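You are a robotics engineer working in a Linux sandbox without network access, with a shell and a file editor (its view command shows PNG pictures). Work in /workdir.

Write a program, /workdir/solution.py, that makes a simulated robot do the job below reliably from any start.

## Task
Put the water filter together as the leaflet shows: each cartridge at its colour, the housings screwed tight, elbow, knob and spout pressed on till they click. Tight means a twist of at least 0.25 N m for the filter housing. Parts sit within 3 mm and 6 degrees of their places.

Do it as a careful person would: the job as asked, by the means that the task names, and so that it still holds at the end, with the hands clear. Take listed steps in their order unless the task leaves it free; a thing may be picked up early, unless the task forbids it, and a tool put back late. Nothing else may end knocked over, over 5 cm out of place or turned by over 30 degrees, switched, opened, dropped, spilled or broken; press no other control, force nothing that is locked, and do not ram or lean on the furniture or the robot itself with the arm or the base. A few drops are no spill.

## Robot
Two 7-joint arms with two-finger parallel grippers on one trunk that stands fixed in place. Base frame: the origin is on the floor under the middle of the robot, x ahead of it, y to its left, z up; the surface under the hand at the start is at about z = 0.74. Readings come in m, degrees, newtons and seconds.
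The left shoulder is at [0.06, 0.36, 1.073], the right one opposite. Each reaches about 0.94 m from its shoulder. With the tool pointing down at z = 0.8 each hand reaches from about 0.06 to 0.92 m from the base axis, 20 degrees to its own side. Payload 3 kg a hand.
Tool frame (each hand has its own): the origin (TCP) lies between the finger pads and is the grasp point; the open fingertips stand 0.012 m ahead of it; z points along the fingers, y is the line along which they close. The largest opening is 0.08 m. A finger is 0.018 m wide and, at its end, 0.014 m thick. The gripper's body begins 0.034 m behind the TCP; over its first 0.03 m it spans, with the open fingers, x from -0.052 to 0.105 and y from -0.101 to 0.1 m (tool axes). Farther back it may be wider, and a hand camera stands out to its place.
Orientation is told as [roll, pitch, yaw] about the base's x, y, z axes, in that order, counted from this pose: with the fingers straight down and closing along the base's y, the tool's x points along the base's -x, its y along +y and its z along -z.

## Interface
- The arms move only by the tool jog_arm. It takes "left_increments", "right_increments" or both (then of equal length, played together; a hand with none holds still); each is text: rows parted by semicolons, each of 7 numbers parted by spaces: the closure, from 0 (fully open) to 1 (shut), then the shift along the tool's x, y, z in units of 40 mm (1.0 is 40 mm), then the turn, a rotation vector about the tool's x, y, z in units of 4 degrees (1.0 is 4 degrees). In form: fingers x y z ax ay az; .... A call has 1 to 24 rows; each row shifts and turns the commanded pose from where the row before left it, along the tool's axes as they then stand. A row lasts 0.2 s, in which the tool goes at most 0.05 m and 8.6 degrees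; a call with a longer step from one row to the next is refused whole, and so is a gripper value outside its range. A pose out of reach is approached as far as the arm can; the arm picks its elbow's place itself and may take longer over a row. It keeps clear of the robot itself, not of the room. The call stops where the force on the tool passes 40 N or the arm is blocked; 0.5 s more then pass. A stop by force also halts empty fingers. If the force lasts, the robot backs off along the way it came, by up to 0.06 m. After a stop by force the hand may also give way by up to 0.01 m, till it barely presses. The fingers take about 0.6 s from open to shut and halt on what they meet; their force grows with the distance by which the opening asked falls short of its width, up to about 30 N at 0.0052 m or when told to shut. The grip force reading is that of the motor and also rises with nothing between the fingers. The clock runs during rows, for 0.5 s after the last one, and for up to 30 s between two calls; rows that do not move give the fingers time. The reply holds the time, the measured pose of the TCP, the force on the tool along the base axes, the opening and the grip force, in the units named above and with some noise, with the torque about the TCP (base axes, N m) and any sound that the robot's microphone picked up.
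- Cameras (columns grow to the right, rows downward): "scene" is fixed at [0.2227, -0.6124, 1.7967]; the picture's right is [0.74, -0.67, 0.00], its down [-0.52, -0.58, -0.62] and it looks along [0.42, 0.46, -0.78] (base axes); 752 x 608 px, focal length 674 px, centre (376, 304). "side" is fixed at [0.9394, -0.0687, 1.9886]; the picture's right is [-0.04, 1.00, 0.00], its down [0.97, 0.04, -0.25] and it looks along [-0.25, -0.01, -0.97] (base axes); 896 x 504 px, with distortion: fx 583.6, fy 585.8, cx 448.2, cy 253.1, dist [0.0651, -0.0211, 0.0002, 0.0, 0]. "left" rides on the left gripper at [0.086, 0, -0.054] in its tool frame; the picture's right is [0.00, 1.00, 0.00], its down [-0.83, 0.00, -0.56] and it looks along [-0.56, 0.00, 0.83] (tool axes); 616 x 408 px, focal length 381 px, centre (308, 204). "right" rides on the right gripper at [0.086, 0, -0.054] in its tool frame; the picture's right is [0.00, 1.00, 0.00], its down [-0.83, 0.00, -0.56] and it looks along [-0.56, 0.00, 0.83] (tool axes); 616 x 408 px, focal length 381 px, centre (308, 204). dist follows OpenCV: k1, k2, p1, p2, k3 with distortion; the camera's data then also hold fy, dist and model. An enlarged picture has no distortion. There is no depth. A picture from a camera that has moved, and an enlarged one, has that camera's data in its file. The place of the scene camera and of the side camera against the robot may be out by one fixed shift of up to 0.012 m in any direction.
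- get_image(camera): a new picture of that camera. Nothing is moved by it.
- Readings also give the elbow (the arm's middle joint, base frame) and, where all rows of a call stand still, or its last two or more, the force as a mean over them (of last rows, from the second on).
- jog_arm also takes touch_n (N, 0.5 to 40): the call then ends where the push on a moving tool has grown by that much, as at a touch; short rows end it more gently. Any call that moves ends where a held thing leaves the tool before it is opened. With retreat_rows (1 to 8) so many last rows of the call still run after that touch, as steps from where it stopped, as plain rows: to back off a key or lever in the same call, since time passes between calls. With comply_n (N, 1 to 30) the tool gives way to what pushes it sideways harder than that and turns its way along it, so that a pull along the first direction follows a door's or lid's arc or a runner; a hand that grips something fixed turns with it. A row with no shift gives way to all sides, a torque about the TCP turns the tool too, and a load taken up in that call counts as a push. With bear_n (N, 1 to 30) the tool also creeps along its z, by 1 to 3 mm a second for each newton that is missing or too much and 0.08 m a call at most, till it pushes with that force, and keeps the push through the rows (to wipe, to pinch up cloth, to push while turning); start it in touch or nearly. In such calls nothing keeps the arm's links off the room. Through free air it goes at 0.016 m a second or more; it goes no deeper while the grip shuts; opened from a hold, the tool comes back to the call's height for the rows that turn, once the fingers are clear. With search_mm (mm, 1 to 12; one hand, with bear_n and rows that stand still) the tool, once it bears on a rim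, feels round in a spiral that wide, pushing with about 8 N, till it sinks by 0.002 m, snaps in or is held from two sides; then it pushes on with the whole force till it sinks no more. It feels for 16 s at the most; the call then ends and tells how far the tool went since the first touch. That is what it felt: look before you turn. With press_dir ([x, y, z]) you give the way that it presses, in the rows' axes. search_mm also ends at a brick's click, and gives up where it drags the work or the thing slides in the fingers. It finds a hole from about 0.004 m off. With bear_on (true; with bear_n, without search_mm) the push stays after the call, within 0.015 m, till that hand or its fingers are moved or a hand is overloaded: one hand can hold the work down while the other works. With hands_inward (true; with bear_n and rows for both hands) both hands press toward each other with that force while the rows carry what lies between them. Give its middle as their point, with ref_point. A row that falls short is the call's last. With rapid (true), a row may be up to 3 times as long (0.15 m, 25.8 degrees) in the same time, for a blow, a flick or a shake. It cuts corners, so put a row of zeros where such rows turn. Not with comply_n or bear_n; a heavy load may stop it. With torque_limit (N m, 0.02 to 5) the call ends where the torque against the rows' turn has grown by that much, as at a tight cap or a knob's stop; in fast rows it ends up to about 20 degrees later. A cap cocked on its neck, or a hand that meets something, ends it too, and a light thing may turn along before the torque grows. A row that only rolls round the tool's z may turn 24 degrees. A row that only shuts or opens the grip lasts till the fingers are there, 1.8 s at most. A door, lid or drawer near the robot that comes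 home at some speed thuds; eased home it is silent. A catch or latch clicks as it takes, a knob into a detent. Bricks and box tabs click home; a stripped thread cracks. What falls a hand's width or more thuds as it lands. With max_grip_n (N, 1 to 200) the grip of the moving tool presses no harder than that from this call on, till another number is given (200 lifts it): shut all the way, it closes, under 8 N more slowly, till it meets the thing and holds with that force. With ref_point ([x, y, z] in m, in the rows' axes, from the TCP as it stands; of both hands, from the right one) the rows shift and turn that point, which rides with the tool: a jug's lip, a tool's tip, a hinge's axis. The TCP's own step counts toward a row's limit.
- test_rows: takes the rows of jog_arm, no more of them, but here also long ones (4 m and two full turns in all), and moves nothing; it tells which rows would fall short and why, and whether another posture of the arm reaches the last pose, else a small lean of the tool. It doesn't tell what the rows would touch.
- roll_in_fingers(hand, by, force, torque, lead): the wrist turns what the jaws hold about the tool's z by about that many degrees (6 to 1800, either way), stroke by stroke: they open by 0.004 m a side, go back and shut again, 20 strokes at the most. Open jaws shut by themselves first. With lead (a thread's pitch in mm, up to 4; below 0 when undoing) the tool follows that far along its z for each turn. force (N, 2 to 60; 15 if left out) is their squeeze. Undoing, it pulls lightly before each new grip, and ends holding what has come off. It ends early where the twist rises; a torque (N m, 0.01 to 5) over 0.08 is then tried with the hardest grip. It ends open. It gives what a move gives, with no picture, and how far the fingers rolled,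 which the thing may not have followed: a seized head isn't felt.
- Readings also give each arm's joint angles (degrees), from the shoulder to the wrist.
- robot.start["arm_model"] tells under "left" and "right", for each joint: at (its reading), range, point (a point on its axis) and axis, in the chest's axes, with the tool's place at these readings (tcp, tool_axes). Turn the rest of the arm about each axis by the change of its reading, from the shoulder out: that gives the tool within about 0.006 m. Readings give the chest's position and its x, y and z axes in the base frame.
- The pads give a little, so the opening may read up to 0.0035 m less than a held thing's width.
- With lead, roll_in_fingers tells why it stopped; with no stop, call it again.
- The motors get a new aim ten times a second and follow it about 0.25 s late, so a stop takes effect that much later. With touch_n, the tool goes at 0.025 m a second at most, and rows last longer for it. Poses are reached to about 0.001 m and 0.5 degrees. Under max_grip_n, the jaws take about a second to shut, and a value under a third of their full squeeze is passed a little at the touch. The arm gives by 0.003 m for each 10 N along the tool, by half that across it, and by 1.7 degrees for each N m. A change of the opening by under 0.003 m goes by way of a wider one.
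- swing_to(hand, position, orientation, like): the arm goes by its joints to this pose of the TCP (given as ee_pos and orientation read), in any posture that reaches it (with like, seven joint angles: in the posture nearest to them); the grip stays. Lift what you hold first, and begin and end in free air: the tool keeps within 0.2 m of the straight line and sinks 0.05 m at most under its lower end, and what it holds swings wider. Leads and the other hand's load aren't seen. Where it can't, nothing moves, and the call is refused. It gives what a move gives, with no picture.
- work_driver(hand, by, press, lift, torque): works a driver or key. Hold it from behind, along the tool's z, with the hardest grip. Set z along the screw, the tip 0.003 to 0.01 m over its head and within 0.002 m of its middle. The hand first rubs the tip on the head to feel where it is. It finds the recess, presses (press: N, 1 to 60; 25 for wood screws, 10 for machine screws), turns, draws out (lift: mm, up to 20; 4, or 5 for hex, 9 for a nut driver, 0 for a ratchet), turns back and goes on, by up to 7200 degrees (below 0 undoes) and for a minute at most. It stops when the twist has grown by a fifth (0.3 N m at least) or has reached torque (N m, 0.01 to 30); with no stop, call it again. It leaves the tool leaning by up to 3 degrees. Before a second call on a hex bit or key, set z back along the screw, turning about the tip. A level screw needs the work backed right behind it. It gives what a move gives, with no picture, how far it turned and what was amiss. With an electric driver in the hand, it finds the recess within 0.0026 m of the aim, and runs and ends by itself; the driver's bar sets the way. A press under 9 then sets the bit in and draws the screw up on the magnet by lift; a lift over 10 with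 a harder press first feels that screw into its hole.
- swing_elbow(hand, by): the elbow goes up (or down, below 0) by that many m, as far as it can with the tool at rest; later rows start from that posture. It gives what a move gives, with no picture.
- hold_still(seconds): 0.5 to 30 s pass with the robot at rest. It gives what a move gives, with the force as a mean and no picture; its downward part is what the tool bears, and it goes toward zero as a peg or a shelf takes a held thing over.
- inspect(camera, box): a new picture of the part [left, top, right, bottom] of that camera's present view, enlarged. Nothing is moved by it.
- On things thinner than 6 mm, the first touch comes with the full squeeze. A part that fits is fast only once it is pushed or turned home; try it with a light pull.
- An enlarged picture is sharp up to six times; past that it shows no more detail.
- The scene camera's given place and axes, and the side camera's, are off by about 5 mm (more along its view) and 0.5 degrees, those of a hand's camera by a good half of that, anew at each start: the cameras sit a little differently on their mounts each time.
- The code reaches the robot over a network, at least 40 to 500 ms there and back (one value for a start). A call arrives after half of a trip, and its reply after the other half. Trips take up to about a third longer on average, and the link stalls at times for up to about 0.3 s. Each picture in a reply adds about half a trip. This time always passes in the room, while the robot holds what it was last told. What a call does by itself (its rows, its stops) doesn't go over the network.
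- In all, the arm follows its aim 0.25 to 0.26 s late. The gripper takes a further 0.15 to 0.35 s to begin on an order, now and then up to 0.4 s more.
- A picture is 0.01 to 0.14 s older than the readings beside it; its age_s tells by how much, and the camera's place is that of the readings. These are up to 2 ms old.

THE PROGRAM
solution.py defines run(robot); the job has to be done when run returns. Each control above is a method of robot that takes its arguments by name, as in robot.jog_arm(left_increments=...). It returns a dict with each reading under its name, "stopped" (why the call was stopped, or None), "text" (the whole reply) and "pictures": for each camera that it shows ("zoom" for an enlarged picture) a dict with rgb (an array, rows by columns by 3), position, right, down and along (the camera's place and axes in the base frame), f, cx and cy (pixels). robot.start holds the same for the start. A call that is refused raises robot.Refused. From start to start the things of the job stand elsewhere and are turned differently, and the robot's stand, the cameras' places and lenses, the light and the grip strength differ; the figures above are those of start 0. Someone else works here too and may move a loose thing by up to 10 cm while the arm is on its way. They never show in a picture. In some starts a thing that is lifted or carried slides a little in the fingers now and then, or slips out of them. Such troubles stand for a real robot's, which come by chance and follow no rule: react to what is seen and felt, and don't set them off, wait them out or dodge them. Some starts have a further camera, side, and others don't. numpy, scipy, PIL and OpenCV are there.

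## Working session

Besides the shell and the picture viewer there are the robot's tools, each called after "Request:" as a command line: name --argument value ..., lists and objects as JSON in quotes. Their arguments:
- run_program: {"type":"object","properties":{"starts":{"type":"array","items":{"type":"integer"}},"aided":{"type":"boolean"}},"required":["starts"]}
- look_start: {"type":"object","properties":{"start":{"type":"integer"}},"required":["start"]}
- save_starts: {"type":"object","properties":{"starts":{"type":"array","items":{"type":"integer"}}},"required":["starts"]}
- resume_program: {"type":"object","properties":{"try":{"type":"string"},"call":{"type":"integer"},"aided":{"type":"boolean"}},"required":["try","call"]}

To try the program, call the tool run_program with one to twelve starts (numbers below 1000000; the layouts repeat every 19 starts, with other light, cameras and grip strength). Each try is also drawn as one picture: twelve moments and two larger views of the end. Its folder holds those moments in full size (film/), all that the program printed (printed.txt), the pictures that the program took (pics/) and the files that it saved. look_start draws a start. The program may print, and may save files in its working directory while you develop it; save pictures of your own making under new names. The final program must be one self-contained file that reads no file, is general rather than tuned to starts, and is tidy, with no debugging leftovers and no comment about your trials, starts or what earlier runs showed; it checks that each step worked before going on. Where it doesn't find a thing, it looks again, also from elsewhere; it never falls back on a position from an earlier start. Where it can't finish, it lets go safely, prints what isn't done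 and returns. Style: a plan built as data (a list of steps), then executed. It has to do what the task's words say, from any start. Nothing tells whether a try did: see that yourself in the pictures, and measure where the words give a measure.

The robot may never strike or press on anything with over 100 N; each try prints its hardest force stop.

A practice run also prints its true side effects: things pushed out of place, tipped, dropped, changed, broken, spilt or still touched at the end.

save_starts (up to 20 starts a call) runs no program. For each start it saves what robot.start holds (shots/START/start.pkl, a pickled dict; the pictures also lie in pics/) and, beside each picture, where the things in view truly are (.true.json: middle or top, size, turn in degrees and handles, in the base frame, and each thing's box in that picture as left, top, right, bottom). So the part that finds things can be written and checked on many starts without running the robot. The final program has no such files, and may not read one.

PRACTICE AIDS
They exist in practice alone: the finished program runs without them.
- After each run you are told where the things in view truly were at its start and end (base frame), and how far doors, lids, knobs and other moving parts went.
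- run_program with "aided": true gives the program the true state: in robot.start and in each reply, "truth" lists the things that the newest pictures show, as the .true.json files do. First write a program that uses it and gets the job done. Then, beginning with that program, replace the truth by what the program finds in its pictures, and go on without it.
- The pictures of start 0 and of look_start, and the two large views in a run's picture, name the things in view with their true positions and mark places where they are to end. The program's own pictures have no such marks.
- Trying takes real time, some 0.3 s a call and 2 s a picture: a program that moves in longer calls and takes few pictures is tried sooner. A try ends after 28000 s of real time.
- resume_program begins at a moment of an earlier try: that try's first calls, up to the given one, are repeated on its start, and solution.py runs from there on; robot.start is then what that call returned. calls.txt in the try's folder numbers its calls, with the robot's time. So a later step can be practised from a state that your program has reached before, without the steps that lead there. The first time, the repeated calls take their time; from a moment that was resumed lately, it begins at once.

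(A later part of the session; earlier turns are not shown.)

View /workdir/view/scenes0.png

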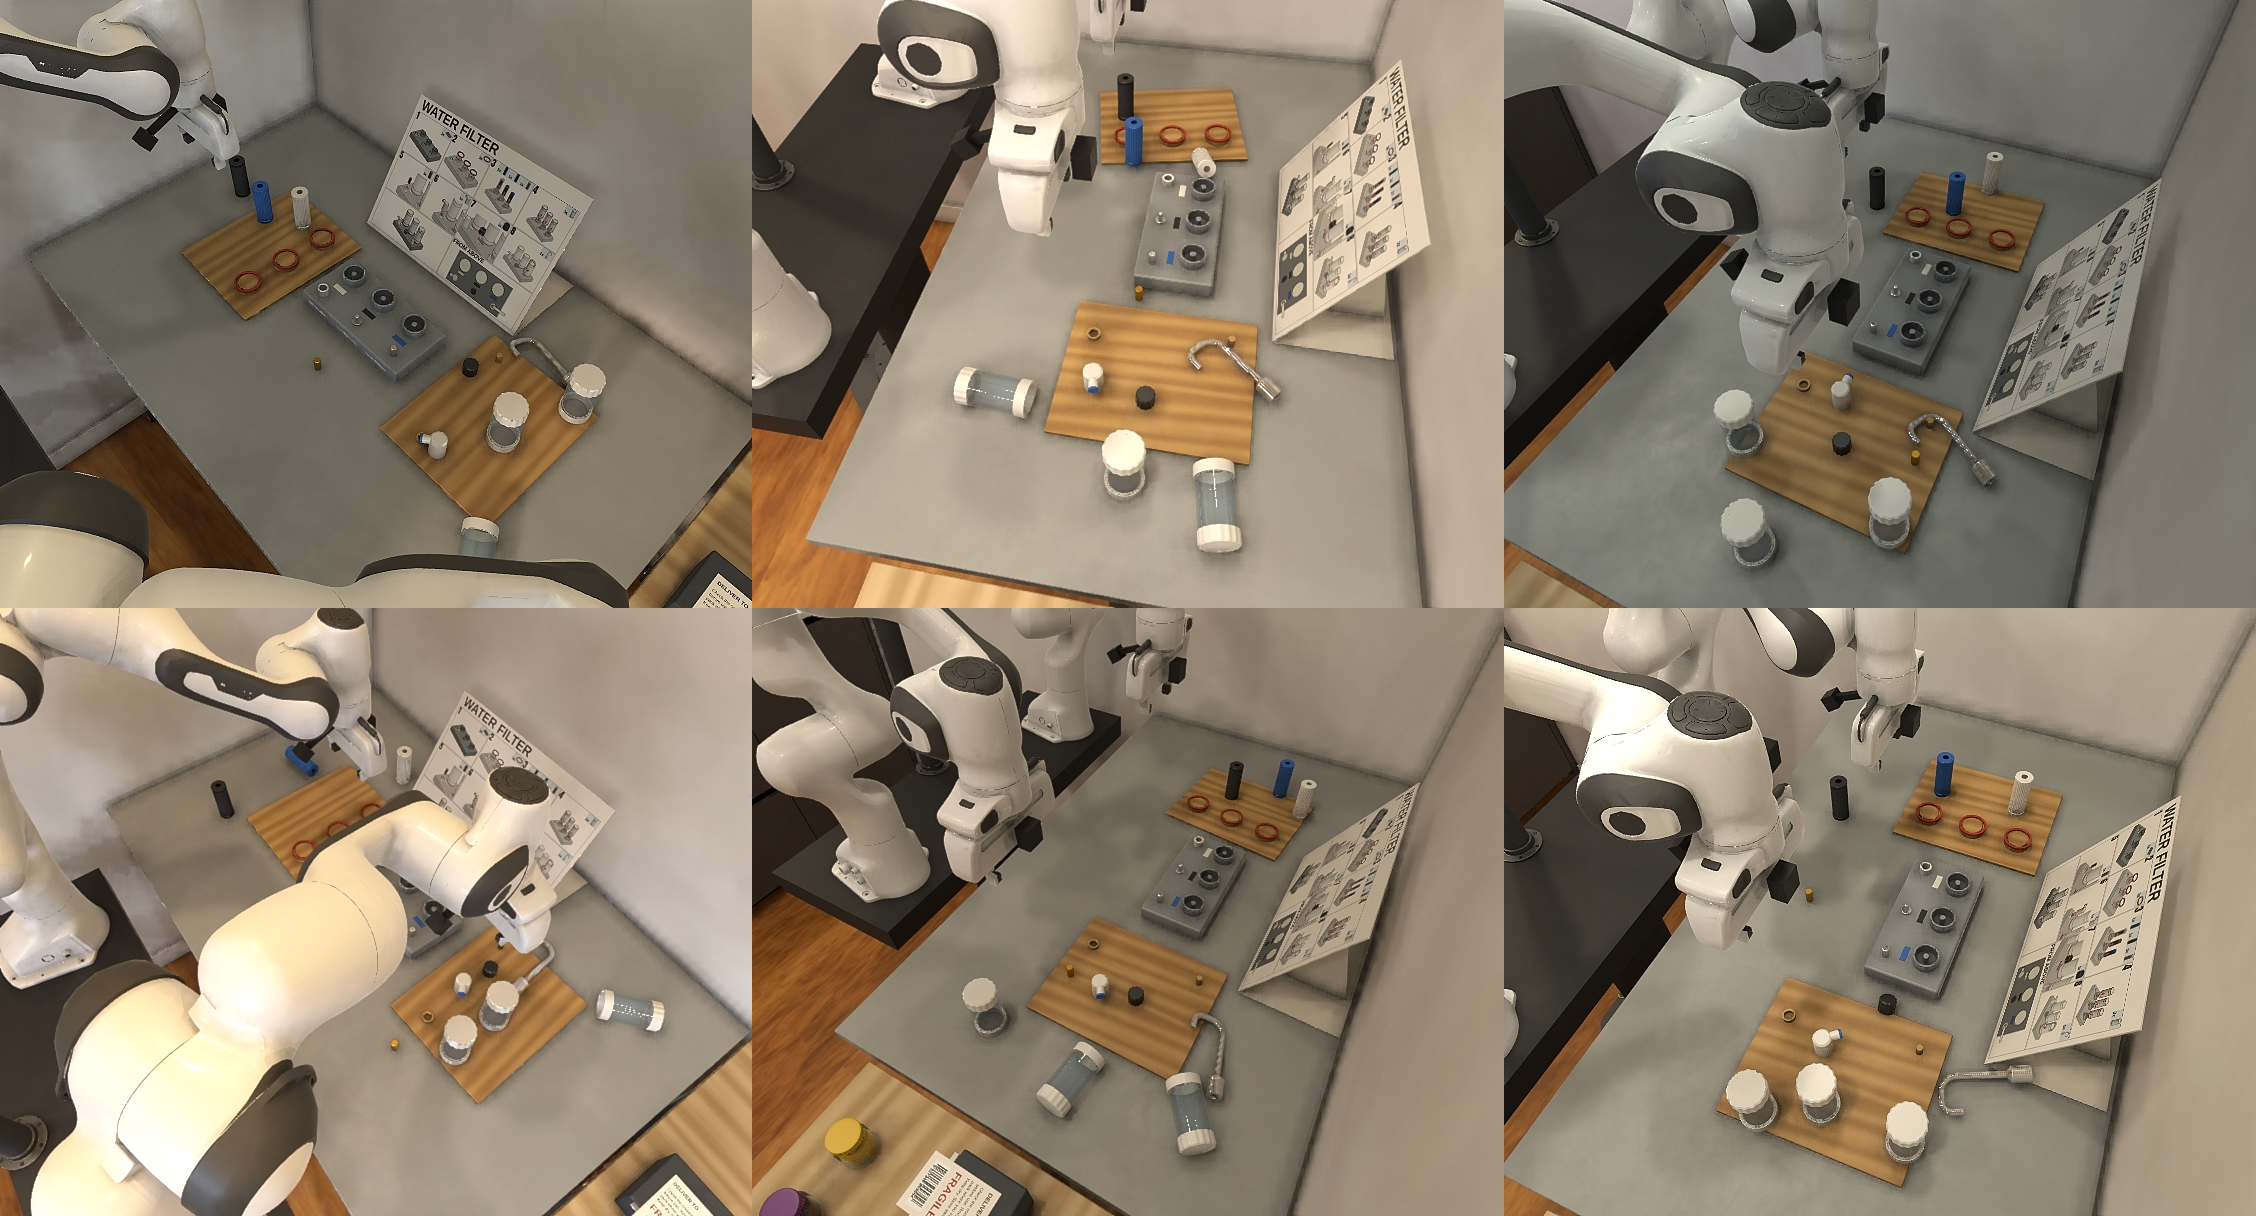

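View /workdir/view/scenes6.png

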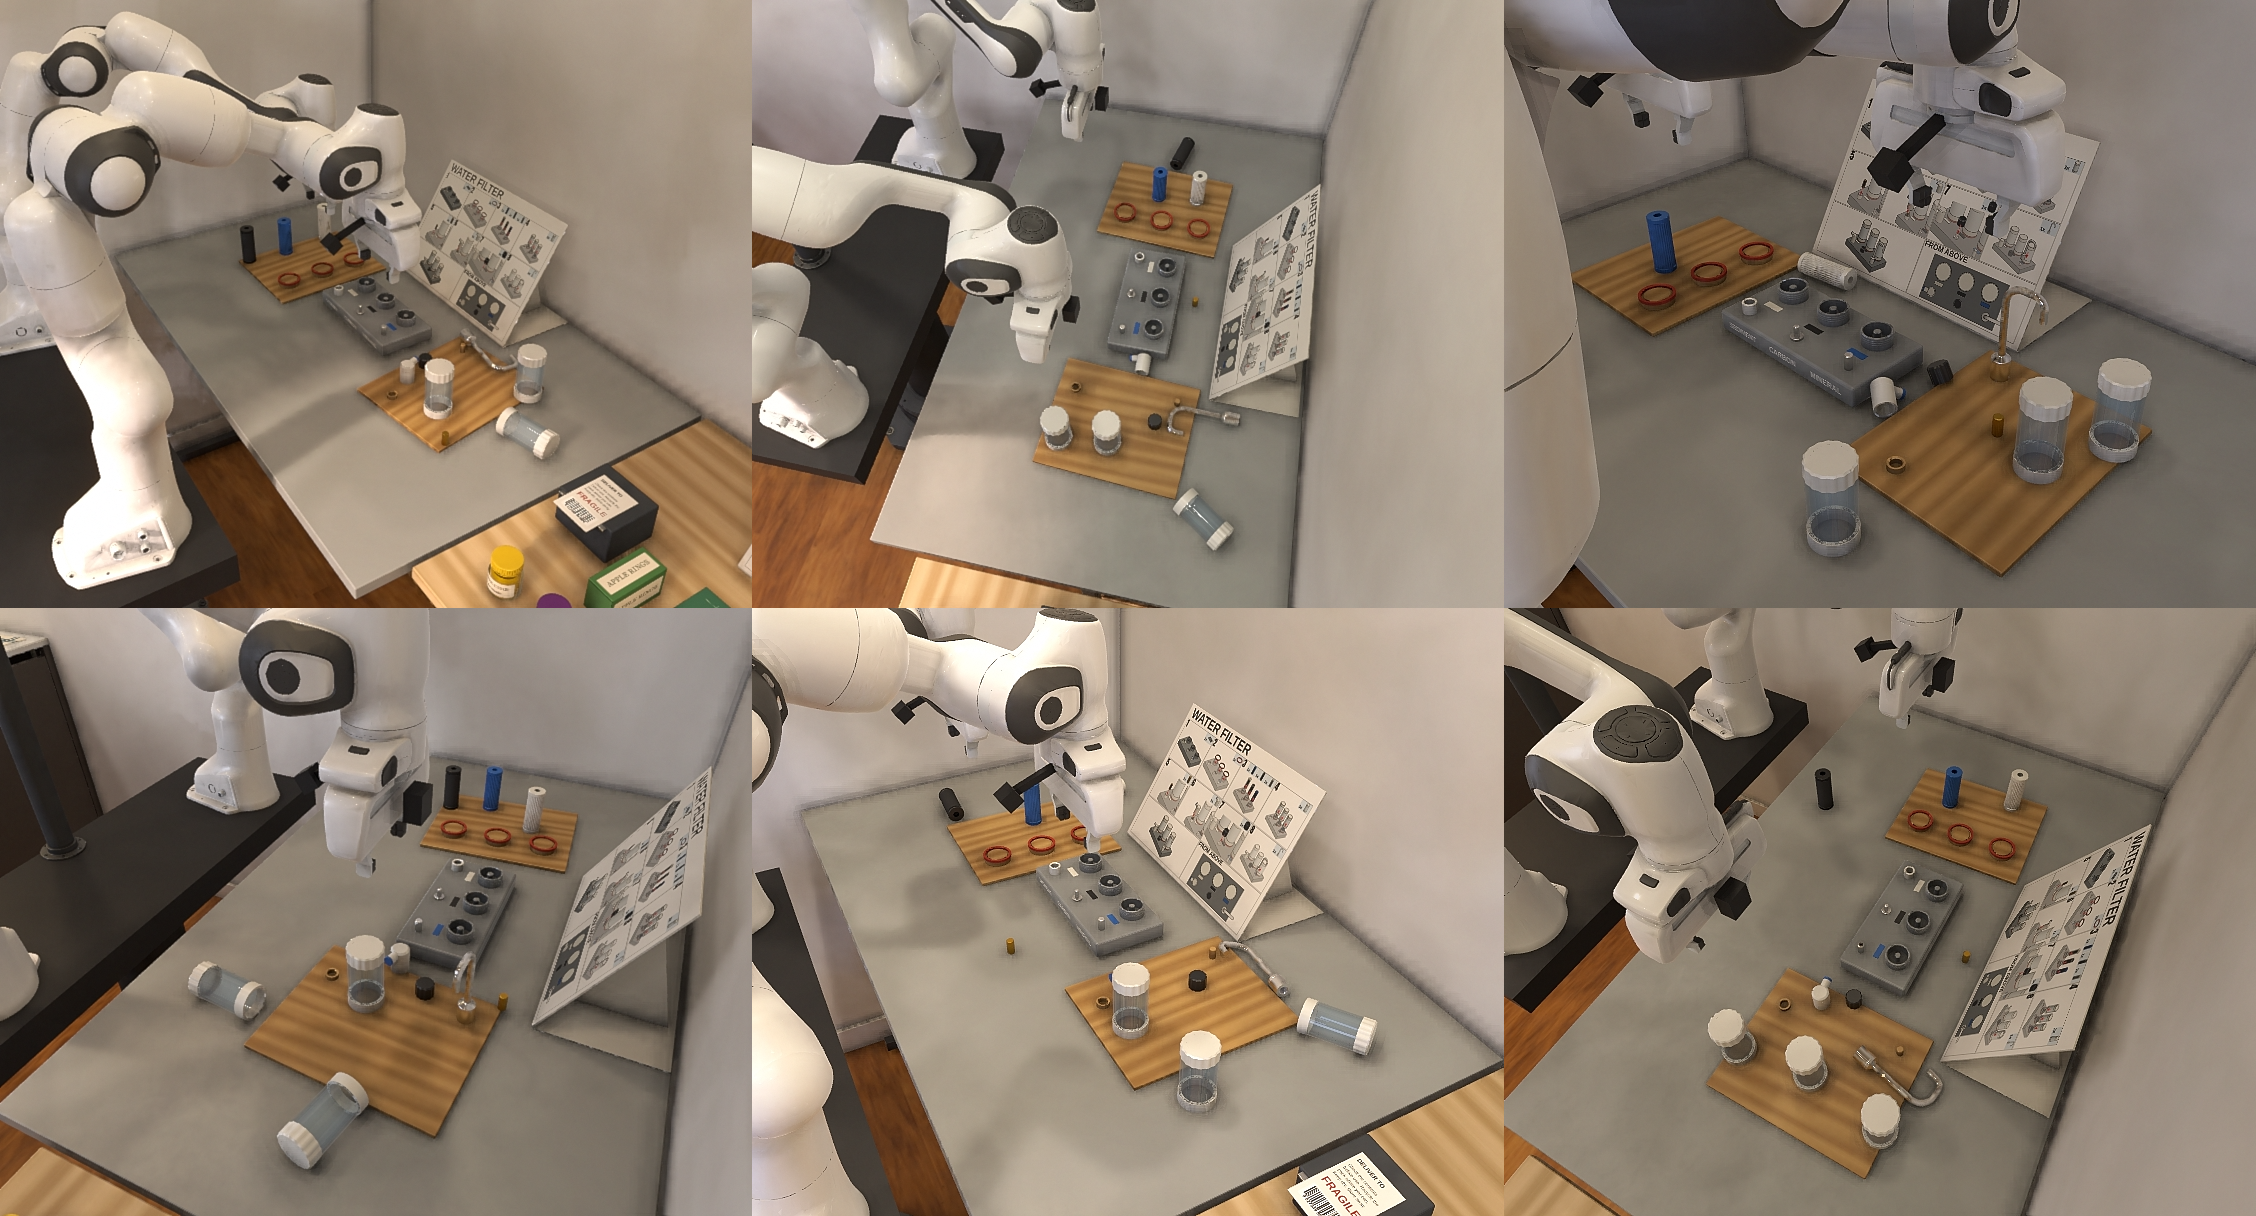

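View /workdir/view/scenes12.png

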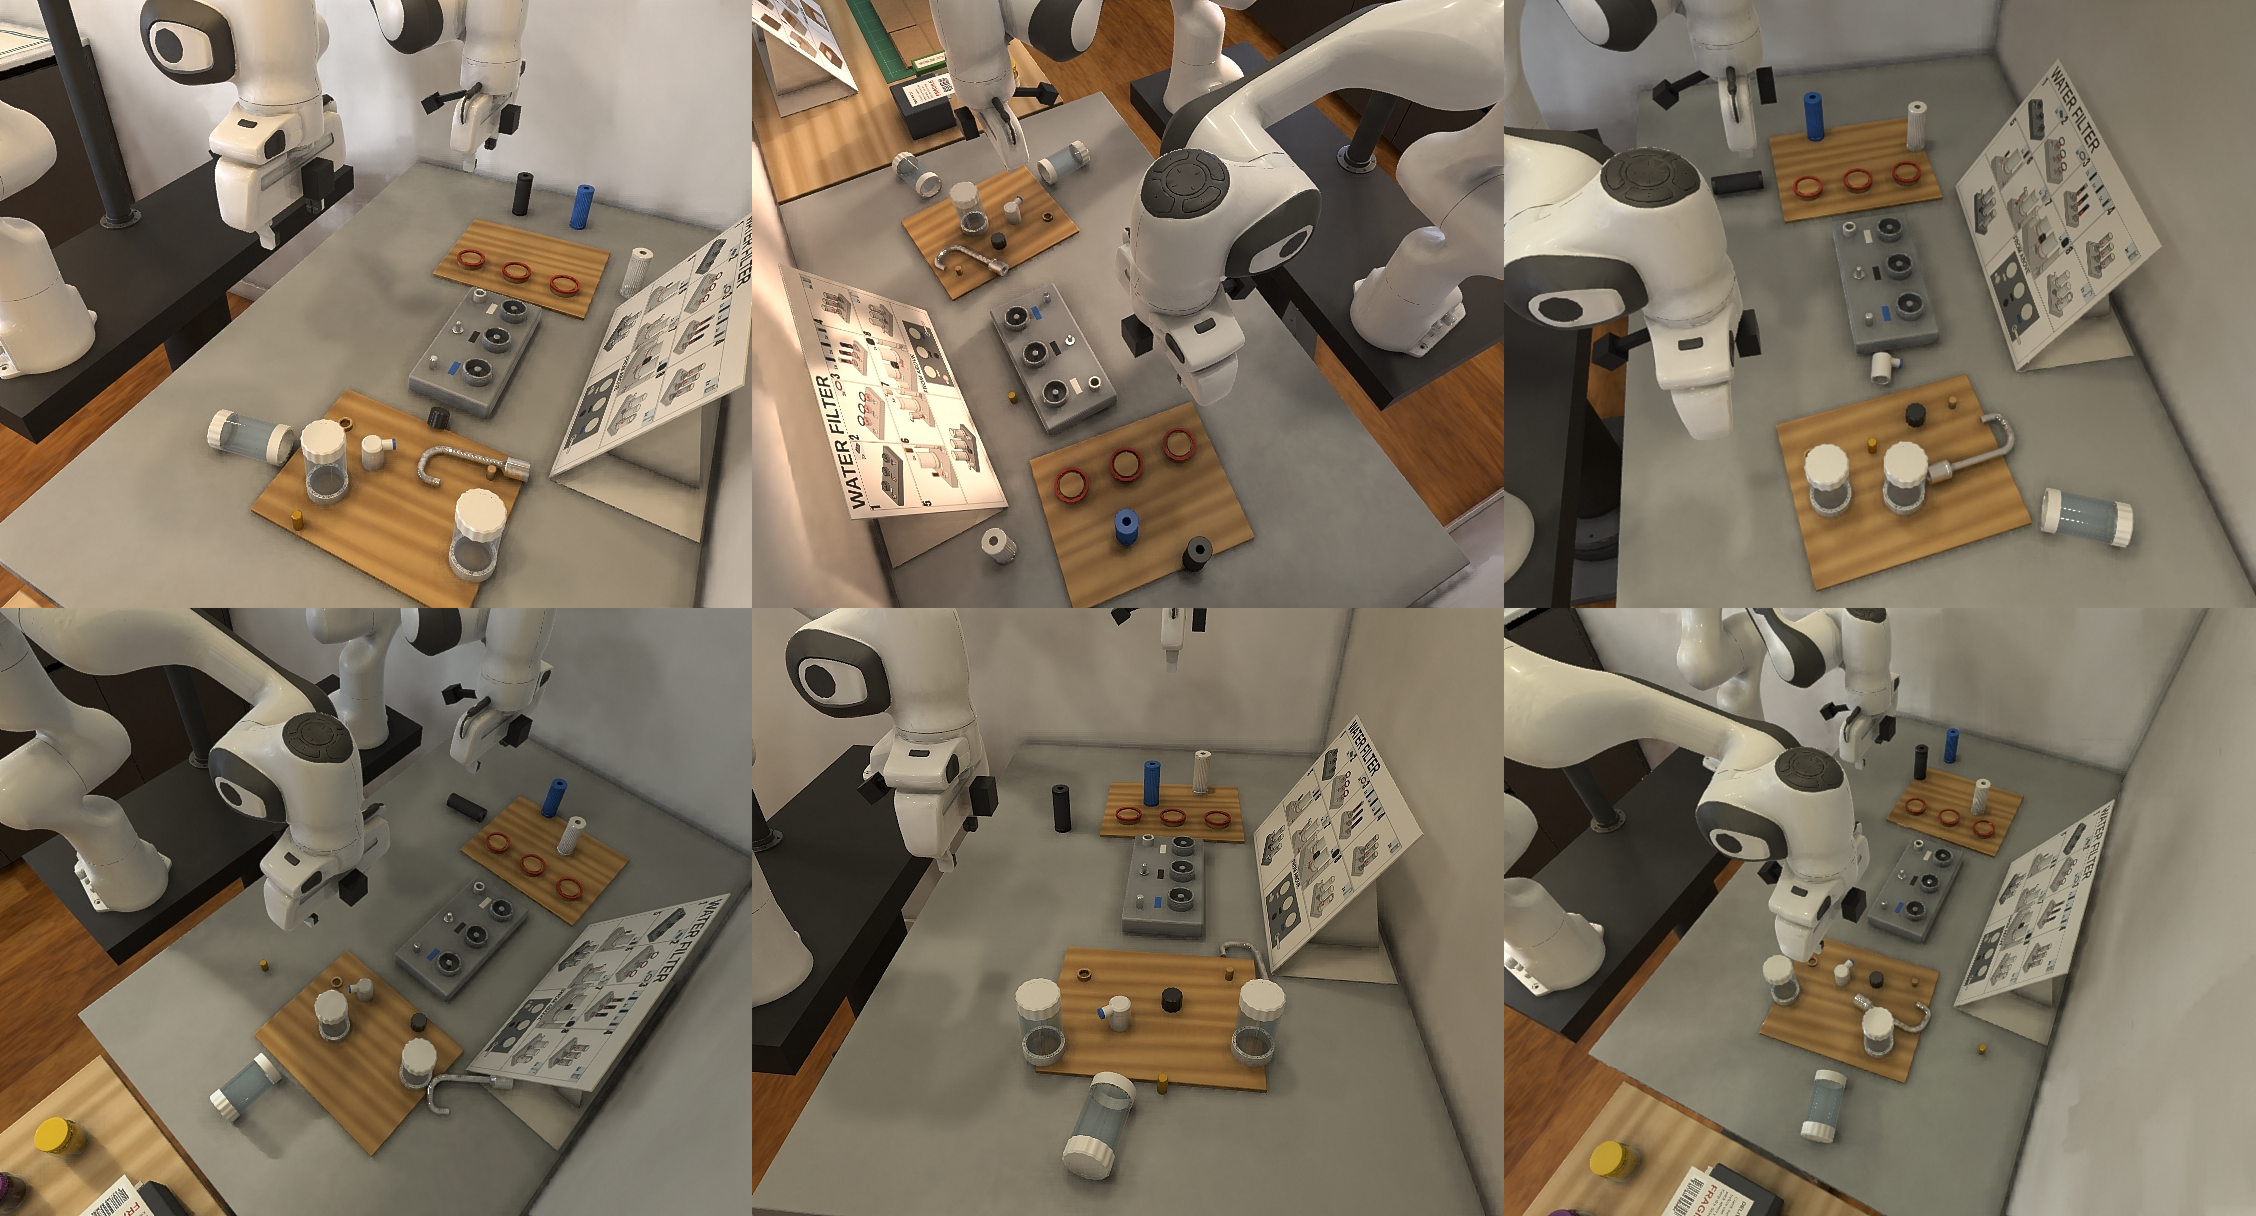

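```bash
cd /workdir; cat > tr.py <<'E'
import json,glob,pickle
def truth(s):
    T={}
    for f in glob.glob(f'shots/{s}/pics/*.true.json'):
        for t in json.load(open(f))['things']:
            T[(t['name'],tuple(t['centre']))]=t
    return [T[k] for k in sorted(T)]
if __name__=='__main__':
    import collections
    by=collections.defaultdict(list)
    for s in range(19):
        d=pickle.load(open(f'shots/{s}/start.pkl','rb'))
        print(s,list(d['pictures']),d['left_ee_pos'],d['right_ee_pos'],d['left_orientation'],d['right_orientation'],d['chest position'], d['arm_model']['left']['point'][0])
        for t in truth(s):
            by[t['name']].append((s,t))
    for n,l in by.items():
        if any(w in n for w in ('cartridge','housing','elbow','knob','spout','strainer','manifold','board')):
            print(n,l[0][1]['size'])
            print('  ',' | '.join(f"{s}:{t['centre'][0]:.2f},{t['centre'][1]:.2f},{t['centre'][2]:.3f} y{t['yaw']:.0f} t{t['tilt']}" for s,t in l))
        else: print(n,len(l))
E
python3 tr.py
```

```text
0 ['scene', 'right', 'left', 'side'] [0.6405, 0.2728, 1.0599] [0.4465, -0.7386, 0.9937] [0.0, 0.0, 0.0] [0.0, 0.0, 0.0] [0.0002, -0.0, 1.0729] [0.06, 0.36, 0.0]
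1 ['scene', 'right', 'left', 'side'] [0.5128, 0.1567, 1.0269] [0.5269, -0.2975, 1.0731] [0.0, 0.0, 0.0] [0.0, 0.0, 0.0] [-0.0001, -0.0001, 1.0729] [0.06, 0.36, 0.0]
2 ['scene', 'right', 'left', 'side'] [0.5008, 0.225, 1.0204] [0.656, -0.1918, 1.0428] [0.0, 0.0, 0.0] [0.0, 0.0, 0.0] [0.0, 0.0, 1.0732] [0.06, 0.36, 0.0]
3 ['scene', 'right', 'left', 'side'] [0.6647, 0.1962, 1.0257] [0.6328, -0.2235, 1.0463] [0.0, 0.0, 0.0] [0.0, 0.0, 0.0] [0.0, 0.0, 1.073] [0.06, 0.36, 0.0]
4 ['scene', 'right', 'left', 'side'] [0.4785, 0.0802, 1.067] [0.4812, -0.4123, 1.0328] [0.0, 0.0, 0.0] [0.0, 0.0, 0.0] [0.0002, 0.0, 1.073] [0.06, 0.36, 0.0]
5 ['scene', 'right', 'left', 'side'] [0.5256, 0.2736, 1.0018] [0.5136, -0.112, 1.0433] [0.0, 0.0, 0.0] [0.0, 0.0, 0.0] [0.0001, 0.0001, 1.073] [0.06, 0.36, 0.0]
6 ['scene', 'right', 'left', 'side'] [0.6666, 0.1371, 0.9934] [0.5452, -0.3129, 1.0842] [0.0, 0.0, 0.0] [0.0, 0.0, 0.0] [0.0001, -0.0001, 1.0731] [0.06, 0.36, 0.0]
7 ['scene', 'right', 'left', 'side'] [0.4761, 0.2519, 1.0732] [0.5335, -0.2301, 1.047] [0.0, 0.0, 0.0] [0.0, 0.0, 0.0] [0.0001, 0.0001, 1.073] [0.06, 0.36, 0.0]
8 ['scene', 'right', 'left', 'side'] [0.5828, 0.3207, 1.0365] [0.6045, -0.1539, 1.0654] [0.0, 0.0, 0.0] [0.0, 0.0, 0.0] [-0.0, -0.0, 1.073] [0.06, 0.36, 0.0]
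9 ['scene', 'right', 'left', 'side'] [0.2549, 0.5986, 1.0044] [0.6441, -0.1526, 1.0507] [0.0, 0.0, 0.0] [0.0, 0.0, 0.0] [-0.0002, 0.0001, 1.073] [0.06, 0.36, 0.0]
10 ['scene', 'right', 'left', 'side'] [0.4961, 0.2455, 1.0498] [0.5233, -0.1664, 1.0864] [0.0, 0.0, 0.0] [0.0, 0.0, 0.0] [0.0, 0.0001, 1.073] [0.06, 0.36, 0.0]
11 ['scene', 'right', 'left', 'side'] [0.6265, 0.1701, 1.098] [0.5777, -0.304, 1.0656] [0.0, 0.0, 0.0] [0.0, 0.0, 0.0] [-0.0, -0.0001, 1.0731] [0.06, 0.36, 0.0]
12 ['scene', 'right', 'left', 'side'] [0.6265, 0.1434, 1.0214] [0.5313, -0.2512, 1.0699] [0.0, 0.0, 0.0] [0.0, 0.0, 0.0] [-0.0001, 0.0, 1.0729] [0.06, 0.36, 0.0]
13 ['scene', 'right', 'left', 'side'] [0.5777, 0.3563, 1.0974] [0.6136, -0.1133, 1.0446] [0.0, 0.0, 0.0] [0.0, 0.0, 0.0] [0.0001, -0.0001, 1.073] [0.06, 0.36, 0.0]
14 ['scene', 'right', 'left', 'side'] [0.4809, 0.0637, 1.0348] [0.4274, -0.3387, 1.029] [0.0, 0.0, 0.0] [0.0, 0.0, 0.0] [0.0001, 0.0, 1.0729] [0.06, 0.36, 0.0]
15 ['scene', 'right', 'left', 'side'] [0.5582, 0.1682, 1.0775] [0.5724, -0.2196, 1.0548] [0.0, 0.0, 0.0] [0.0, 0.0, 0.0] [-0.0, -0.0, 1.073] [0.06, 0.36, 0.0]
16 ['scene', 'right', 'left', 'side'] [0.6538, 0.1403, 1.0938] [0.4101, -0.349, 0.9982] [0.0, 0.0, 0.0] [0.0, 0.0, 0.0] [0.0002, -0.0, 1.0731] [0.06, 0.36, 0.0]
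17 ['scene', 'right', 'left', 'side'] [0.4958, 0.2398, 1.0088] [0.6502, -0.2103, 1.0561] [0.0, 0.0, 0.0] [0.0, 0.0, 0.0] [0.0001, -0.0, 1.073] [0.06, 0.36, 0.0]
18 ['scene', 'right', 'left', 'side'] [0.5793, 0.1954, 1.063] [0.4622, -0.245, 1.0189] [0.0, 0.0, 0.0] [0.0, 0.0, 0.0] [0.0001, -0.0001, 1.073] [0.06, 0.36, 0.0]
carbon cartridge [0.036, 0.036, 0.095]
   0:0.80,0.46,0.787 y-128 t0 | 1:0.51,0.30,0.795 y-32 t0 | 2:0.47,0.39,0.787 y-70 t0 | 3:0.48,0.47,0.787 y-75 t0 | 4:0.62,0.27,0.795 y6 t0 | 5:0.40,0.33,0.787 y-152 t0 | 6:0.58,0.38,0.795 y-91 t0 | 7:0.67,0.51,0.758 y167 t90 | 8:0.39,0.32,0.787 y-169 t0 | 9:0.52,0.50,0.795 y71 t0 | 10:0.54,0.55,0.757 y-5 t90 | 11:0.41,0.19,0.787 y100 t0 | 12:0.63,0.47,0.787 y-148 t0 | 13:0.62,0.55,0.795 y-85 t0 | 14:0.44,0.26,0.758 y-89 t90 | 15:0.45,0.32,0.757 y-84 t90 | 16:0.44,0.12,0.787 y-129 t0 | 17:0.52,0.50,0.795 y98 t0 | 18:0.67,0.23,0.784 y52 t57
cartridge board [0.245, 0.3, 0.021]
   0:0.73,0.27,0.750 y-92 t0 | 1:0.60,0.30,0.750 y-78 t0 | 2:0.67,0.43,0.750 y-89 t0 | 3:0.66,0.31,0.750 y-89 t0 | 4:0.66,0.23,0.750 y-96 t0 | 5:0.67,0.45,0.750 y-90 t0 | 6:0.71,0.28,0.750 y-88 t0 | 7:0.66,0.32,0.750 y-94 t0 | 8:0.67,0.44,0.750 y-90 t0 | 10:0.65,0.36,0.750 y-92 t0 | 11:0.72,0.30,0.750 y-87 t0 | 12:0.70,0.27,0.750 y-89 t0 | 13:0.65,0.43,0.750 y-98 t0 | 14:0.66,0.28,0.750 y-88 t0 | 15:0.67,0.33,0.750 y-90 t0 | 16:0.67,0.22,0.750 y-89 t0 | 17:0.66,0.43,0.750 y-91 t0 | 18:0.72,0.38,0.750 y-92 t0
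filter housing [0.056, 0.056, 0.108]
   0:0.56,-0.47,0.767 y121 t90 | 0:0.76,-0.36,0.802 y155 t0 | 0:0.90,-0.41,0.802 y-31 t0 | 1:0.43,-0.41,0.767 y86 t90 | 1:0.65,-0.50,0.794 y-98 t0 | 1:0.77,-0.52,0.767 y10 t90 | 2:0.53,-0.24,0.802 y10 t0 | 2:0.63,-0.37,0.794 y-82 t0 | 2:0.79,-0.27,0.802 y33 t0 | 3:0.55,-0.31,0.802 y138 t0 | 3:0.66,-0.30,0.802 y152 t0 | 3:0.87,-0.44,0.767 y40 t90 | 4:0.48,-0.55,0.794 y-1 t0 | 4:0.67,-0.58,0.767 y174 t90 | 4:0.86,-0.54,0.767 y-143 t90 | 5:0.55,-0.28,0.802 y-98 t0 | 5:0.64,-0.24,0.802 y91 t0 | 5:0.77,-0.24,0.802 y-7 t0 | 6:0.65,-0.37,0.802 y-99 t0 | 6:0.74,-0.54,0.767 y-168 t90 | 6:0.83,-0.43,0.802 y-166 t0 | 7:0.55,-0.33,0.802 y63 t0 | 7:0.65,-0.32,0.802 y-169 t0 | 7:0.86,-0.44,0.767 y-124 t90 | 8:0.44,-0.14,0.794 y-4 t0 | 8:0.67,-0.24,0.802 y90 t0 | 8:0.76,-0.28,0.802 y14 t0 | 9:0.41,-0.21,0.767 y-95 t90 | 9:0.60,-0.13,0.802 y-143 t0 | 9:0.65,-0.35,0.768 y167 t90 | 10:0.57,-0.24,0.802 y8 t0 | 10:0.59,-0.40,0.794 y159 t0 | 10:0.84,-0.40,0.767 y34 t90 | 11:0.58,-0.38,0.802 y-145 t0 | 11:0.71,-0.35,0.802 y-96 t0 | 11:0.85,-0.38,0.802 y145 t0 | 12:0.51,-0.37,0.767 y-79 t90 | 12:0.64,-0.37,0.802 y-90 t0 | 12:0.85,-0.37,0.802 y-141 t0 | 13:0.44,-0.29,0.768 y-80 t90 | 13:0.68,-0.23,0.802 y-32 t0 | 13:0.74,-0.42,0.767 y-162 t90 | 14:0.53,-0.38,0.802 y-79 t0 | 14:0.63,-0.40,0.802 y-32 t0 | 14:0.85,-0.48,0.767 y68 t90 | 15:0.59,-0.47,0.767 y178 t90 | 15:0.62,-0.29,0.802 y170 t0 | 15:0.78,-0.25,0.802 y155 t0 | 16:0.52,-0.47,0.802 y-54 t0 | 16:0.61,-0.58,0.767 y-11 t90 | 16:0.80,-0.44,0.802 y-30 t0 | 17:0.53,-0.23,0.802 y10 t0 | 17:0.71,-0.40,0.767 y-165 t90 | 17:0.74,-0.25,0.802 y-157 t0 | 18:0.62,-0.36,0.802 y79 t0 | 18:0.71,-0.32,0.802 y91 t0 | 18:0.87,-0.46,0.767 y-161 t90
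inlet elbow [0.046, 0.03, 0.043]
   0:0.65,-0.30,0.770 y-51 t0 | 1:0.58,-0.37,0.770 y103 t0 | 2:0.63,-0.10,0.770 y-91 t0 | 3:0.64,-0.22,0.770 y43 t0 | 4:0.63,-0.42,0.770 y123 t0 | 5:0.60,-0.15,0.770 y-139 t0 | 6:0.66,-0.26,0.770 y-158 t0 | 7:0.68,-0.13,0.753 y1 t90 | 8:0.64,-0.03,0.755 y148 t78 | 9:0.62,-0.05,0.770 y74 t0 | 10:0.60,-0.15,0.770 y6 t0 | 11:0.66,-0.23,0.770 y-84 t0 | 12:0.68,-0.30,0.770 y-145 t0 | 13:0.59,-0.21,0.770 y32 t0 | 14:0.64,-0.20,0.753 y166 t90 | 15:0.61,-0.21,0.770 y54 t0 | 16:0.61,-0.41,0.770 y35 t0 | 17:0.62,-0.15,0.770 y-103 t0 | 18:0.68,-0.10,0.753 y21 t90
lemon curd jar 1
mineral cartridge [0.036, 0.036, 0.095]
   0:0.78,0.35,0.795 y-107 t0 | 1:0.55,0.16,0.795 y-64 t0 | 2:0.64,0.44,0.795 y-173 t0 | 3:0.71,0.50,0.758 y7 t90 | 4:0.72,0.34,0.795 y-161 t0 | 5:0.58,0.47,0.795 y-164 t0 | 6:0.68,0.37,0.795 y167 t0 | 7:0.63,0.35,0.795 y172 t0 | 8:0.64,0.46,0.795 y-179 t0 | 9:0.60,0.53,0.795 y-100 t0 | 10:0.68,0.41,0.795 y85 t0 | 11:0.66,0.33,0.795 y66 t0 | 12:0.76,0.48,0.787 y171 t0 | 13:0.69,0.47,0.795 y49 t0 | 14:0.60,0.38,0.795 y118 t0 | 15:0.60,0.45,0.795 y111 t0 | 16:0.62,0.24,0.795 y44 t0 | 17:0.57,0.62,0.787 y-146 t0 | 18:0.73,0.42,0.795 y144 t0
plum jam jar 1
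sealing ring 57
sediment cartridge [0.036, 0.036, 0.095]
   0:0.83,0.28,0.795 y-17 t0 | 1:0.69,0.15,0.776 y-177 t65 | 2:0.69,0.54,0.795 y106 t0 | 3:0.89,0.31,0.787 y3 t0 | 4:0.80,0.28,0.795 y20 t0 | 5:0.74,0.48,0.795 y19 t0 | 6:0.81,0.39,0.795 y85 t0 | 7:0.73,0.36,0.795 y-21 t0 | 8:0.80,0.26,0.757 y-173 t90 | 9:0.71,0.47,0.795 y22 t0 | 10:0.87,0.46,0.758 y-87 t90 | 11:0.79,0.39,0.795 y13 t0 | 12:0.91,0.28,0.787 y79 t0 | 13:0.87,0.40,0.787 y20 t0 | 14:0.80,0.31,0.795 y172 t0 | 15:0.69,0.37,0.795 y175 t0 | 16:0.73,0.31,0.795 y-149 t0 | 17:0.71,0.44,0.795 y71 t0 | 18:0.77,0.49,0.795 y-35 t0
swivel spout [0.074, 0.026, 0.147]
   0:0.93,-0.32,0.753 y164 t95 | 1:0.78,-0.31,0.753 y-131 t90 | 2:0.82,-0.12,0.753 y-123 t90 | 3:0.79,-0.25,0.754 y97 t96 | 4:0.84,-0.43,0.756 y-167 t95 | 5:0.85,-0.12,0.751 y-68 t95 | 6:0.85,-0.28,0.758 y-8 t94 | 7:0.83,-0.24,0.753 y-91 t90 | 8:0.78,-0.13,0.821 y-90 t0 | 9:0.75,-0.12,0.821 y-94 t0 | 10:0.82,-0.21,0.756 y170 t95 | 11:0.84,-0.28,0.754 y78 t96 | 12:0.80,-0.26,0.758 y-83 t94 | 13:0.73,-0.14,0.758 y30 t94 | 14:0.73,-0.34,0.757 y100 t95 | 15:0.87,-0.21,0.751 y-50 t89 | 16:0.80,-0.28,0.750 y-174 t94 | 17:0.74,-0.17,0.758 y84 t94 | 18:0.84,-0.25,0.753 y-90 t90
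tap knob [0.03, 0.03, 0.024]
   0:0.82,-0.23,0.760 y-153 t0 | 1:0.66,-0.38,0.760 y147 t0 | 2:0.67,-0.18,0.760 y39 t0 | 3:0.71,-0.22,0.760 y64 t0 | 4:0.69,-0.39,0.760 y8 t0 | 5:0.66,-0.05,0.757 y170 t26 | 6:0.71,-0.24,0.760 y-79 t0 | 7:0.74,-0.26,0.760 y-176 t0 | 8:0.72,-0.05,0.758 y-113 t29 | 9:0.68,-0.08,0.760 y-110 t0 | 10:0.71,-0.20,0.760 y-115 t0 | 11:0.71,-0.21,0.760 y171 t0 | 12:0.72,-0.20,0.758 y-35 t31 | 13:0.65,-0.16,0.760 y-48 t0 | 14:0.67,-0.29,0.760 y-66 t0 | 15:0.72,-0.18,0.760 y-50 t0 | 16:0.69,-0.37,0.760 y-19 t0 | 17:0.69,-0.13,0.760 y-84 t0 | 18:0.74,-0.20,0.760 y-89 t0
thimble strainer [0.013, 0.013, 0.028]
   0:0.62,-0.03,0.754 y169 t0 | 1:0.61,-0.18,0.754 y-121 t0 | 2:0.78,-0.16,0.762 y140 t0 | 3:0.47,-0.23,0.754 y33 t0 | 4:0.55,-0.40,0.762 y-33 t0 | 5:0.44,0.10,0.754 y-72 t0 | 6:0.60,-0.46,0.762 y24 t0 | 7:0.77,0.05,0.754 y-62 t0 | 8:0.68,-0.17,0.762 y-35 t0 | 9:0.80,-0.06,0.762 y-48 t0 | 10:0.48,0.03,0.754 y-117 t0 | 11:0.85,-0.03,0.754 y94 t0 | 12:0.64,-0.44,0.762 y88 t0 | 13:0.76,0.17,0.754 y94 t0 | 14:0.60,-0.32,0.762 y77 t0 | 15:0.43,-0.29,0.754 y-13 t0 | 16:0.68,-0.51,0.754 y125 t0 | 17:0.93,-0.18,0.754 y-134 t0 | 18:0.49,-0.17,0.754 y-57 t0
housing board [0.245, 0.3, 0.028]
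   1:0.67,-0.33,0.754 y-90 t0 | 2:0.67,-0.17,0.754 y-91 t0 | 3:0.67,-0.27,0.754 y-86 t0 | 4:0.67,-0.38,0.754 y-90 t0 | 5:0.63,-0.18,0.754 y-89 t0 | 6:0.71,-0.33,0.754 y-82 t0 | 7:0.66,-0.28,0.754 y-93 t0 | 8:0.67,-0.18,0.754 y-90 t0 | 9:0.64,-0.17,0.754 y-94 t0 | 10:0.67,-0.23,0.754 y-90 t0 | 11:0.72,-0.33,0.754 y-90 t0 | 12:0.72,-0.33,0.754 y-90 t0 | 13:0.65,-0.22,0.754 y-83 t0 | 14:0.63,-0.36,0.754 y-83 t0 | 15:0.67,-0.28,0.754 y-90 t0 | 16:0.67,-0.38,0.754 y-90 t0 | 17:0.66,-0.19,0.754 y-84 t0 | 18:0.71,-0.26,0.754 y-89 t0
water filter base 18
```

```bash
cd /workdir; cat > solution.py <<'E'
import numpy as np
def run(robot):
    print([m for m in dir(robot) if not m.startswith('_')])
    print(robot.start.get('truth'))
    r=robot.inspect(camera='scene',box=[360,85,600,335])
    print(r['text']); print({k:(v if k!='rgb' else v.shape) for k,v in r['pictures']['zoom'].items()})
    for b in ([390,100,500,200],[470,140,590,260],[370,160,480,270],[440,190,560,330]):
        robot.inspect(camera='scene',box=b)
    robot.inspect(camera='side',box=[400,280,550,370])
    robot.inspect(camera='scene',box=[300,255,450,385])
E
python3 -c "
import tr
for s in (1,2,8,9):
  for t in tr.truth(s):
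    if 'base' in t['name'] or 'board' in t['name'] or 'spout' in t['name']: print(s,t)
"
```

```text
1 {'name': 'cartridge board', 'centre': [0.603, 0.298, 0.75], 'size': [0.245, 0.3, 0.021], 'yaw': -78.0, 'tilt': 0, 'foot_top_z': [0.74, 0.761], 'box': [295, 0, 612, 284]}
1 {'name': 'housing board', 'centre': [0.667, -0.327, 0.754], 'size': [0.245, 0.3, 0.028], 'yaw': -90.0, 'tilt': 0, 'foot_top_z': [0.74, 0.768], 'box': [0, 252, 31, 307]}
1 {'name': 'swivel spout', 'centre': [0.779, -0.306, 0.753], 'size': [0.074, 0.026, 0.147], 'yaw': -131.0, 'tilt': 90, 'foot_top_z': [0.74, 0.766]}
1 {'name': 'water filter base', 'centre': [0.667, -0.022, 0.768], 'size': [0.27, 0.135, 0.056], 'yaw': -90.0, 'tilt': 0, 'foot_top_z': [0.74, 0.796], 'box': [0, 156, 269, 278]}
2 {'name': 'cartridge board', 'centre': [0.669, 0.432, 0.75], 'size': [0.245, 0.3, 0.021], 'yaw': -89.0, 'tilt': 0, 'foot_top_z': [0.74, 0.761], 'box': [372, 91, 616, 320]}
2 {'name': 'housing board', 'centre': [0.673, -0.167, 0.754], 'size': [0.245, 0.3, 0.028], 'yaw': -91.0, 'tilt': 0, 'foot_top_z': [0.74, 0.768], 'box': [0, 98, 102, 323]}
2 {'name': 'swivel spout', 'centre': [0.825, -0.124, 0.753], 'size': [0.074, 0.026, 0.147], 'yaw': -123.0, 'tilt': 90, 'foot_top_z': [0.74, 0.766], 'box': [13, 287, 71, 370]}
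2 {'name': 'water filter base', 'centre': [0.667, 0.128, 0.768], 'size': [0.27, 0.135, 0.056], 'yaw': -90.0, 'tilt': 0, 'foot_top_z': [0.74, 0.796], 'box': [60, 174, 347, 293]}
8 {'name': 'cartridge board', 'centre': [0.667, 0.44, 0.75], 'size': [0.245, 0.3, 0.021], 'yaw': -90.0, 'tilt': 0, 'foot_top_z': [0.74, 0.761], 'box': [304, 0, 613, 262]}
8 {'name': 'housing board', 'centre': [0.667, -0.177, 0.754], 'size': [0.245, 0.3, 0.028], 'yaw': -90.0, 'tilt': 0, 'foot_top_z': [0.74, 0.768]}
8 {'name': 'swivel spout', 'centre': [0.775, -0.126, 0.821], 'size': [0.074, 0.026, 0.147], 'yaw': -90.0, 'tilt': 0, 'foot_top_z': [0.748, 0.895]}
8 {'name': 'water filter base', 'centre': [0.667, 0.128, 0.768], 'size': [0.27, 0.135, 0.056], 'yaw': -90.0, 'tilt': 0, 'foot_top_z': [0.74, 0.796], 'box': [0, 79, 254, 218]}
9 {'name': 'housing board', 'centre': [0.642, -0.169, 0.754], 'size': [0.245, 0.3, 0.028], 'yaw': -94.0, 'tilt': 0, 'foot_top_z': [0.74, 0.768]}
9 {'name': 'swivel spout', 'centre': [0.753, -0.125, 0.821], 'size': [0.074, 0.026, 0.147], 'yaw': -94.0, 'tilt': 0, 'foot_top_z': [0.748, 0.895]}
9 {'name': 'water filter base', 'centre': [0.667, 0.128, 0.768], 'size': [0.27, 0.135, 0.056], 'yaw': -90.0, 'tilt': 0, 'foot_top_z': [0.74, 0.796], 'box': [0, 334, 62, 399]}
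```

Request:
run_program --starts '[0]' --aided true

```text
start 0: the program ran to its end; ended at 4 s after 7 calls; force stops 0; side effects: none; picture: runs/002_start0/film.png
truly, at the start (base frame, m): sealing ring middle [0.639, 0.212, 0.76], turned 88.0 degrees; sediment cartridge middle [0.832, 0.276, 0.795], turned -17.0 degrees; sealing ring middle [0.734, 0.21, 0.76], turned 88.0 degrees; carbon cartridge middle [0.798, 0.459, 0.787], turned -128.0 degrees; sealing ring middle [0.829, 0.207, 0.76], turned 88.0 degrees; mineral cartridge middle [0.781, 0.347, 0.795], turned -107.0 degrees; thimble strainer middle [0.619, -0.033, 0.754], turned 169.0 degrees; filter housing middle [0.565, -0.472, 0.767], turned 121.0 degrees; filter housing middle [0.759, -0.362, 0.802], turned 155.0 degrees; filter housing middle [0.895, -0.412, 0.802], turned -31.0 degrees; inlet elbow middle [0.654, -0.297, 0.77], turned -51.0 degrees; tap knob middle [0.819, -0.231, 0.76], turned -153.0 degrees; swivel spout middle [0.927, -0.315, 0.753], turned 164.0 degrees; lemon curd jar middle [0.542, -0.772, 0.775], turned -90.0 degrees; plum jam jar middle [0.542, -0.877, 0.775], turned -90.0 degrees; cartridge board middle [0.735, 0.265, 0.75], turned -92.0 degrees
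truly, at the end (base frame, m): sealing ring middle [0.639, 0.212, 0.76], turned 88.0 degrees; sediment cartridge middle [0.832, 0.276, 0.795], turned -17.0 degrees; sealing ring middle [0.734, 0.21, 0.76], turned 88.0 degrees; carbon cartridge middle [0.798, 0.459, 0.787], turned -128.0 degrees; sealing ring middle [0.829, 0.207, 0.76], turned 88.0 degrees; mineral cartridge middle [0.781, 0.347, 0.795], turned -107.0 degrees; thimble strainer middle [0.619, -0.033, 0.754], turned 169.0 degrees; filter housing middle [0.565, -0.472, 0.767], turned 121.0 degrees; filter housing middle [0.759, -0.362, 0.802], turned 155.0 degrees; filter housing middle [0.895, -0.412, 0.802], turned -31.0 degrees; inlet elbow middle [0.654, -0.297, 0.77], turned -51.0 degrees; tap knob middle [0.819, -0.231, 0.76], turned -153.0 degrees; swivel spout middle [0.927, -0.315, 0.753], turned 164.0 degrees; lemon curd jar middle [0.542, -0.772, 0.775], turned -90.0 degrees; plum jam jar middle [0.542, -0.877, 0.775], turned -90.0 degrees; cartridge board middle [0.735, 0.265, 0.75], turned -92.0 degrees
, {'name': 'sediment cartridge', 'centre': [0.832, 0.276, 0.795], 'size': [0.036, 0.036, 0.095], 'yaw': -17.0, 'tilt': 0, 'foot_top_z': [0.748, 0.843]}, {'name': 'sealing ring', 'centre': [0.734, 0.21, 0.76], 'size': [0.056, 0.056, 0.005], 'yaw': 88.0, 'tilt': 0, 'foot_top_z': [0.758, 0.763]}, {'name': 'carbon cartridge', 'centre': [0.798, 0.459, 0.787], 'size': [0.036, 0.036, 0.095], 'yaw': -128.0, 'tilt': 0, 'foot_top_z': [0.74, 0.835]}, {'name': 'sealing ring', 'centre': [0.829, 0.207, 0.76], 'size': [0.056, 0.056, 0.005], 'yaw': 88.0, 'tilt': 0, 'foot_top_z': [0.758, 0.763]}, {'name': 'mineral cartridge', 'centre': [0.781, 0.347, 0.795], 'size': [0.036, 0.036, 0.095], 'yaw': -107.0, 'tilt':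 0, 'foot_top_z': [0.748, 0.843]}, {'name': 'thimble strainer', 'centre': [0.619, -0.033, 0.754], 'size': [0.013, 0.013, 0.028], 'yaw': 169.0, 'tilt': 0, 'foot_top_z': [0.74, 0.768]}, {'name': 'filter housing', 'centre': [0.565, -0.472, 0.767], 'size': [0.056, 0.056, 0.108], 'yaw': 121.0, 'tilt': 90, 'foot_top_z': [0.727, 0.807]}, {'name': 'filter housing', 'centre': [0.759, -0.362, 0.802], 'size': [0.056, 0.056, 0.108], 'yaw': 155.0, 'tilt': 0, 'foot_top_z': [0.748, 0.856]}, {'name': 'filter housing', 'centre': [0.895, -0.412, 0.802], 'size': [0.056, 0.056, 0.108], 'yaw': -31.0, 'tilt': 0, 'foot_top_z': [0.748, 0.856]}, {'name': 'inlet elbow', 'centre': [0.654, -0.297, 0.77], 'size': [0.046, 0.03, 0.043], 'yaw': -51.0, 'tilt': 0, 'foot_top_z': [0.748, 0.791]}, {'name': 'tap knob', 'centre': [0.819, -0.231, 0.76], 'size': [0.03, 0.03, 0.024], 'yaw': -153.0, 'tilt': 0, 'foot_top_z': [0.748, 0.772]}, {'name': 'swivel spout', 'centre': [0.927, -0.315, 0.753], 'size': [0.074, 0.026, 0.147], 'yaw': 164.0, 'tilt': 95, 'foot_top_z': [0.727, 0.779]}, {'name': 'lemon curd jar', 'centre': [0.542, -0.772, 0.775], 'size': [0.054, 0.054, 0.07], 'yaw': -90.0, 'tilt': 0, 'foot_top_z': [0.74, 0.81]}, {'name': 'plum jam jar', 'centre': [0.542, -0.877, 0.775], 'size': [0.054, 0.054, 0.07], 'yaw': -90.0, 'tilt': 0, 'foot_top_z': [0.74, 0.81]}, {'name': 'cartridge board', 'centre': [0.735, 0.265, 0.75], 'size': [0.245, 0.3, 0.021], 'yaw': -92.0, 'tilt': 0, 'foot_top_z': [0.74, 0.761]}]
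2.43 times; it has an f, cx and cy of its own
{'position': array([ 0.2227, -0.6124,  1.7967]), 'right': array([ 0.7435, -0.6687,  0.    ]), 'down': array([-0.5223, -0.5808, -0.6244]), 'along': array([ 0.4175,  0.4643, -0.7811]), 'f': 1640.0, 'cx': 123.1, 'cy': 532.6, 'age_s': 0.065, 'rgb': (608, 752, 3)}
```

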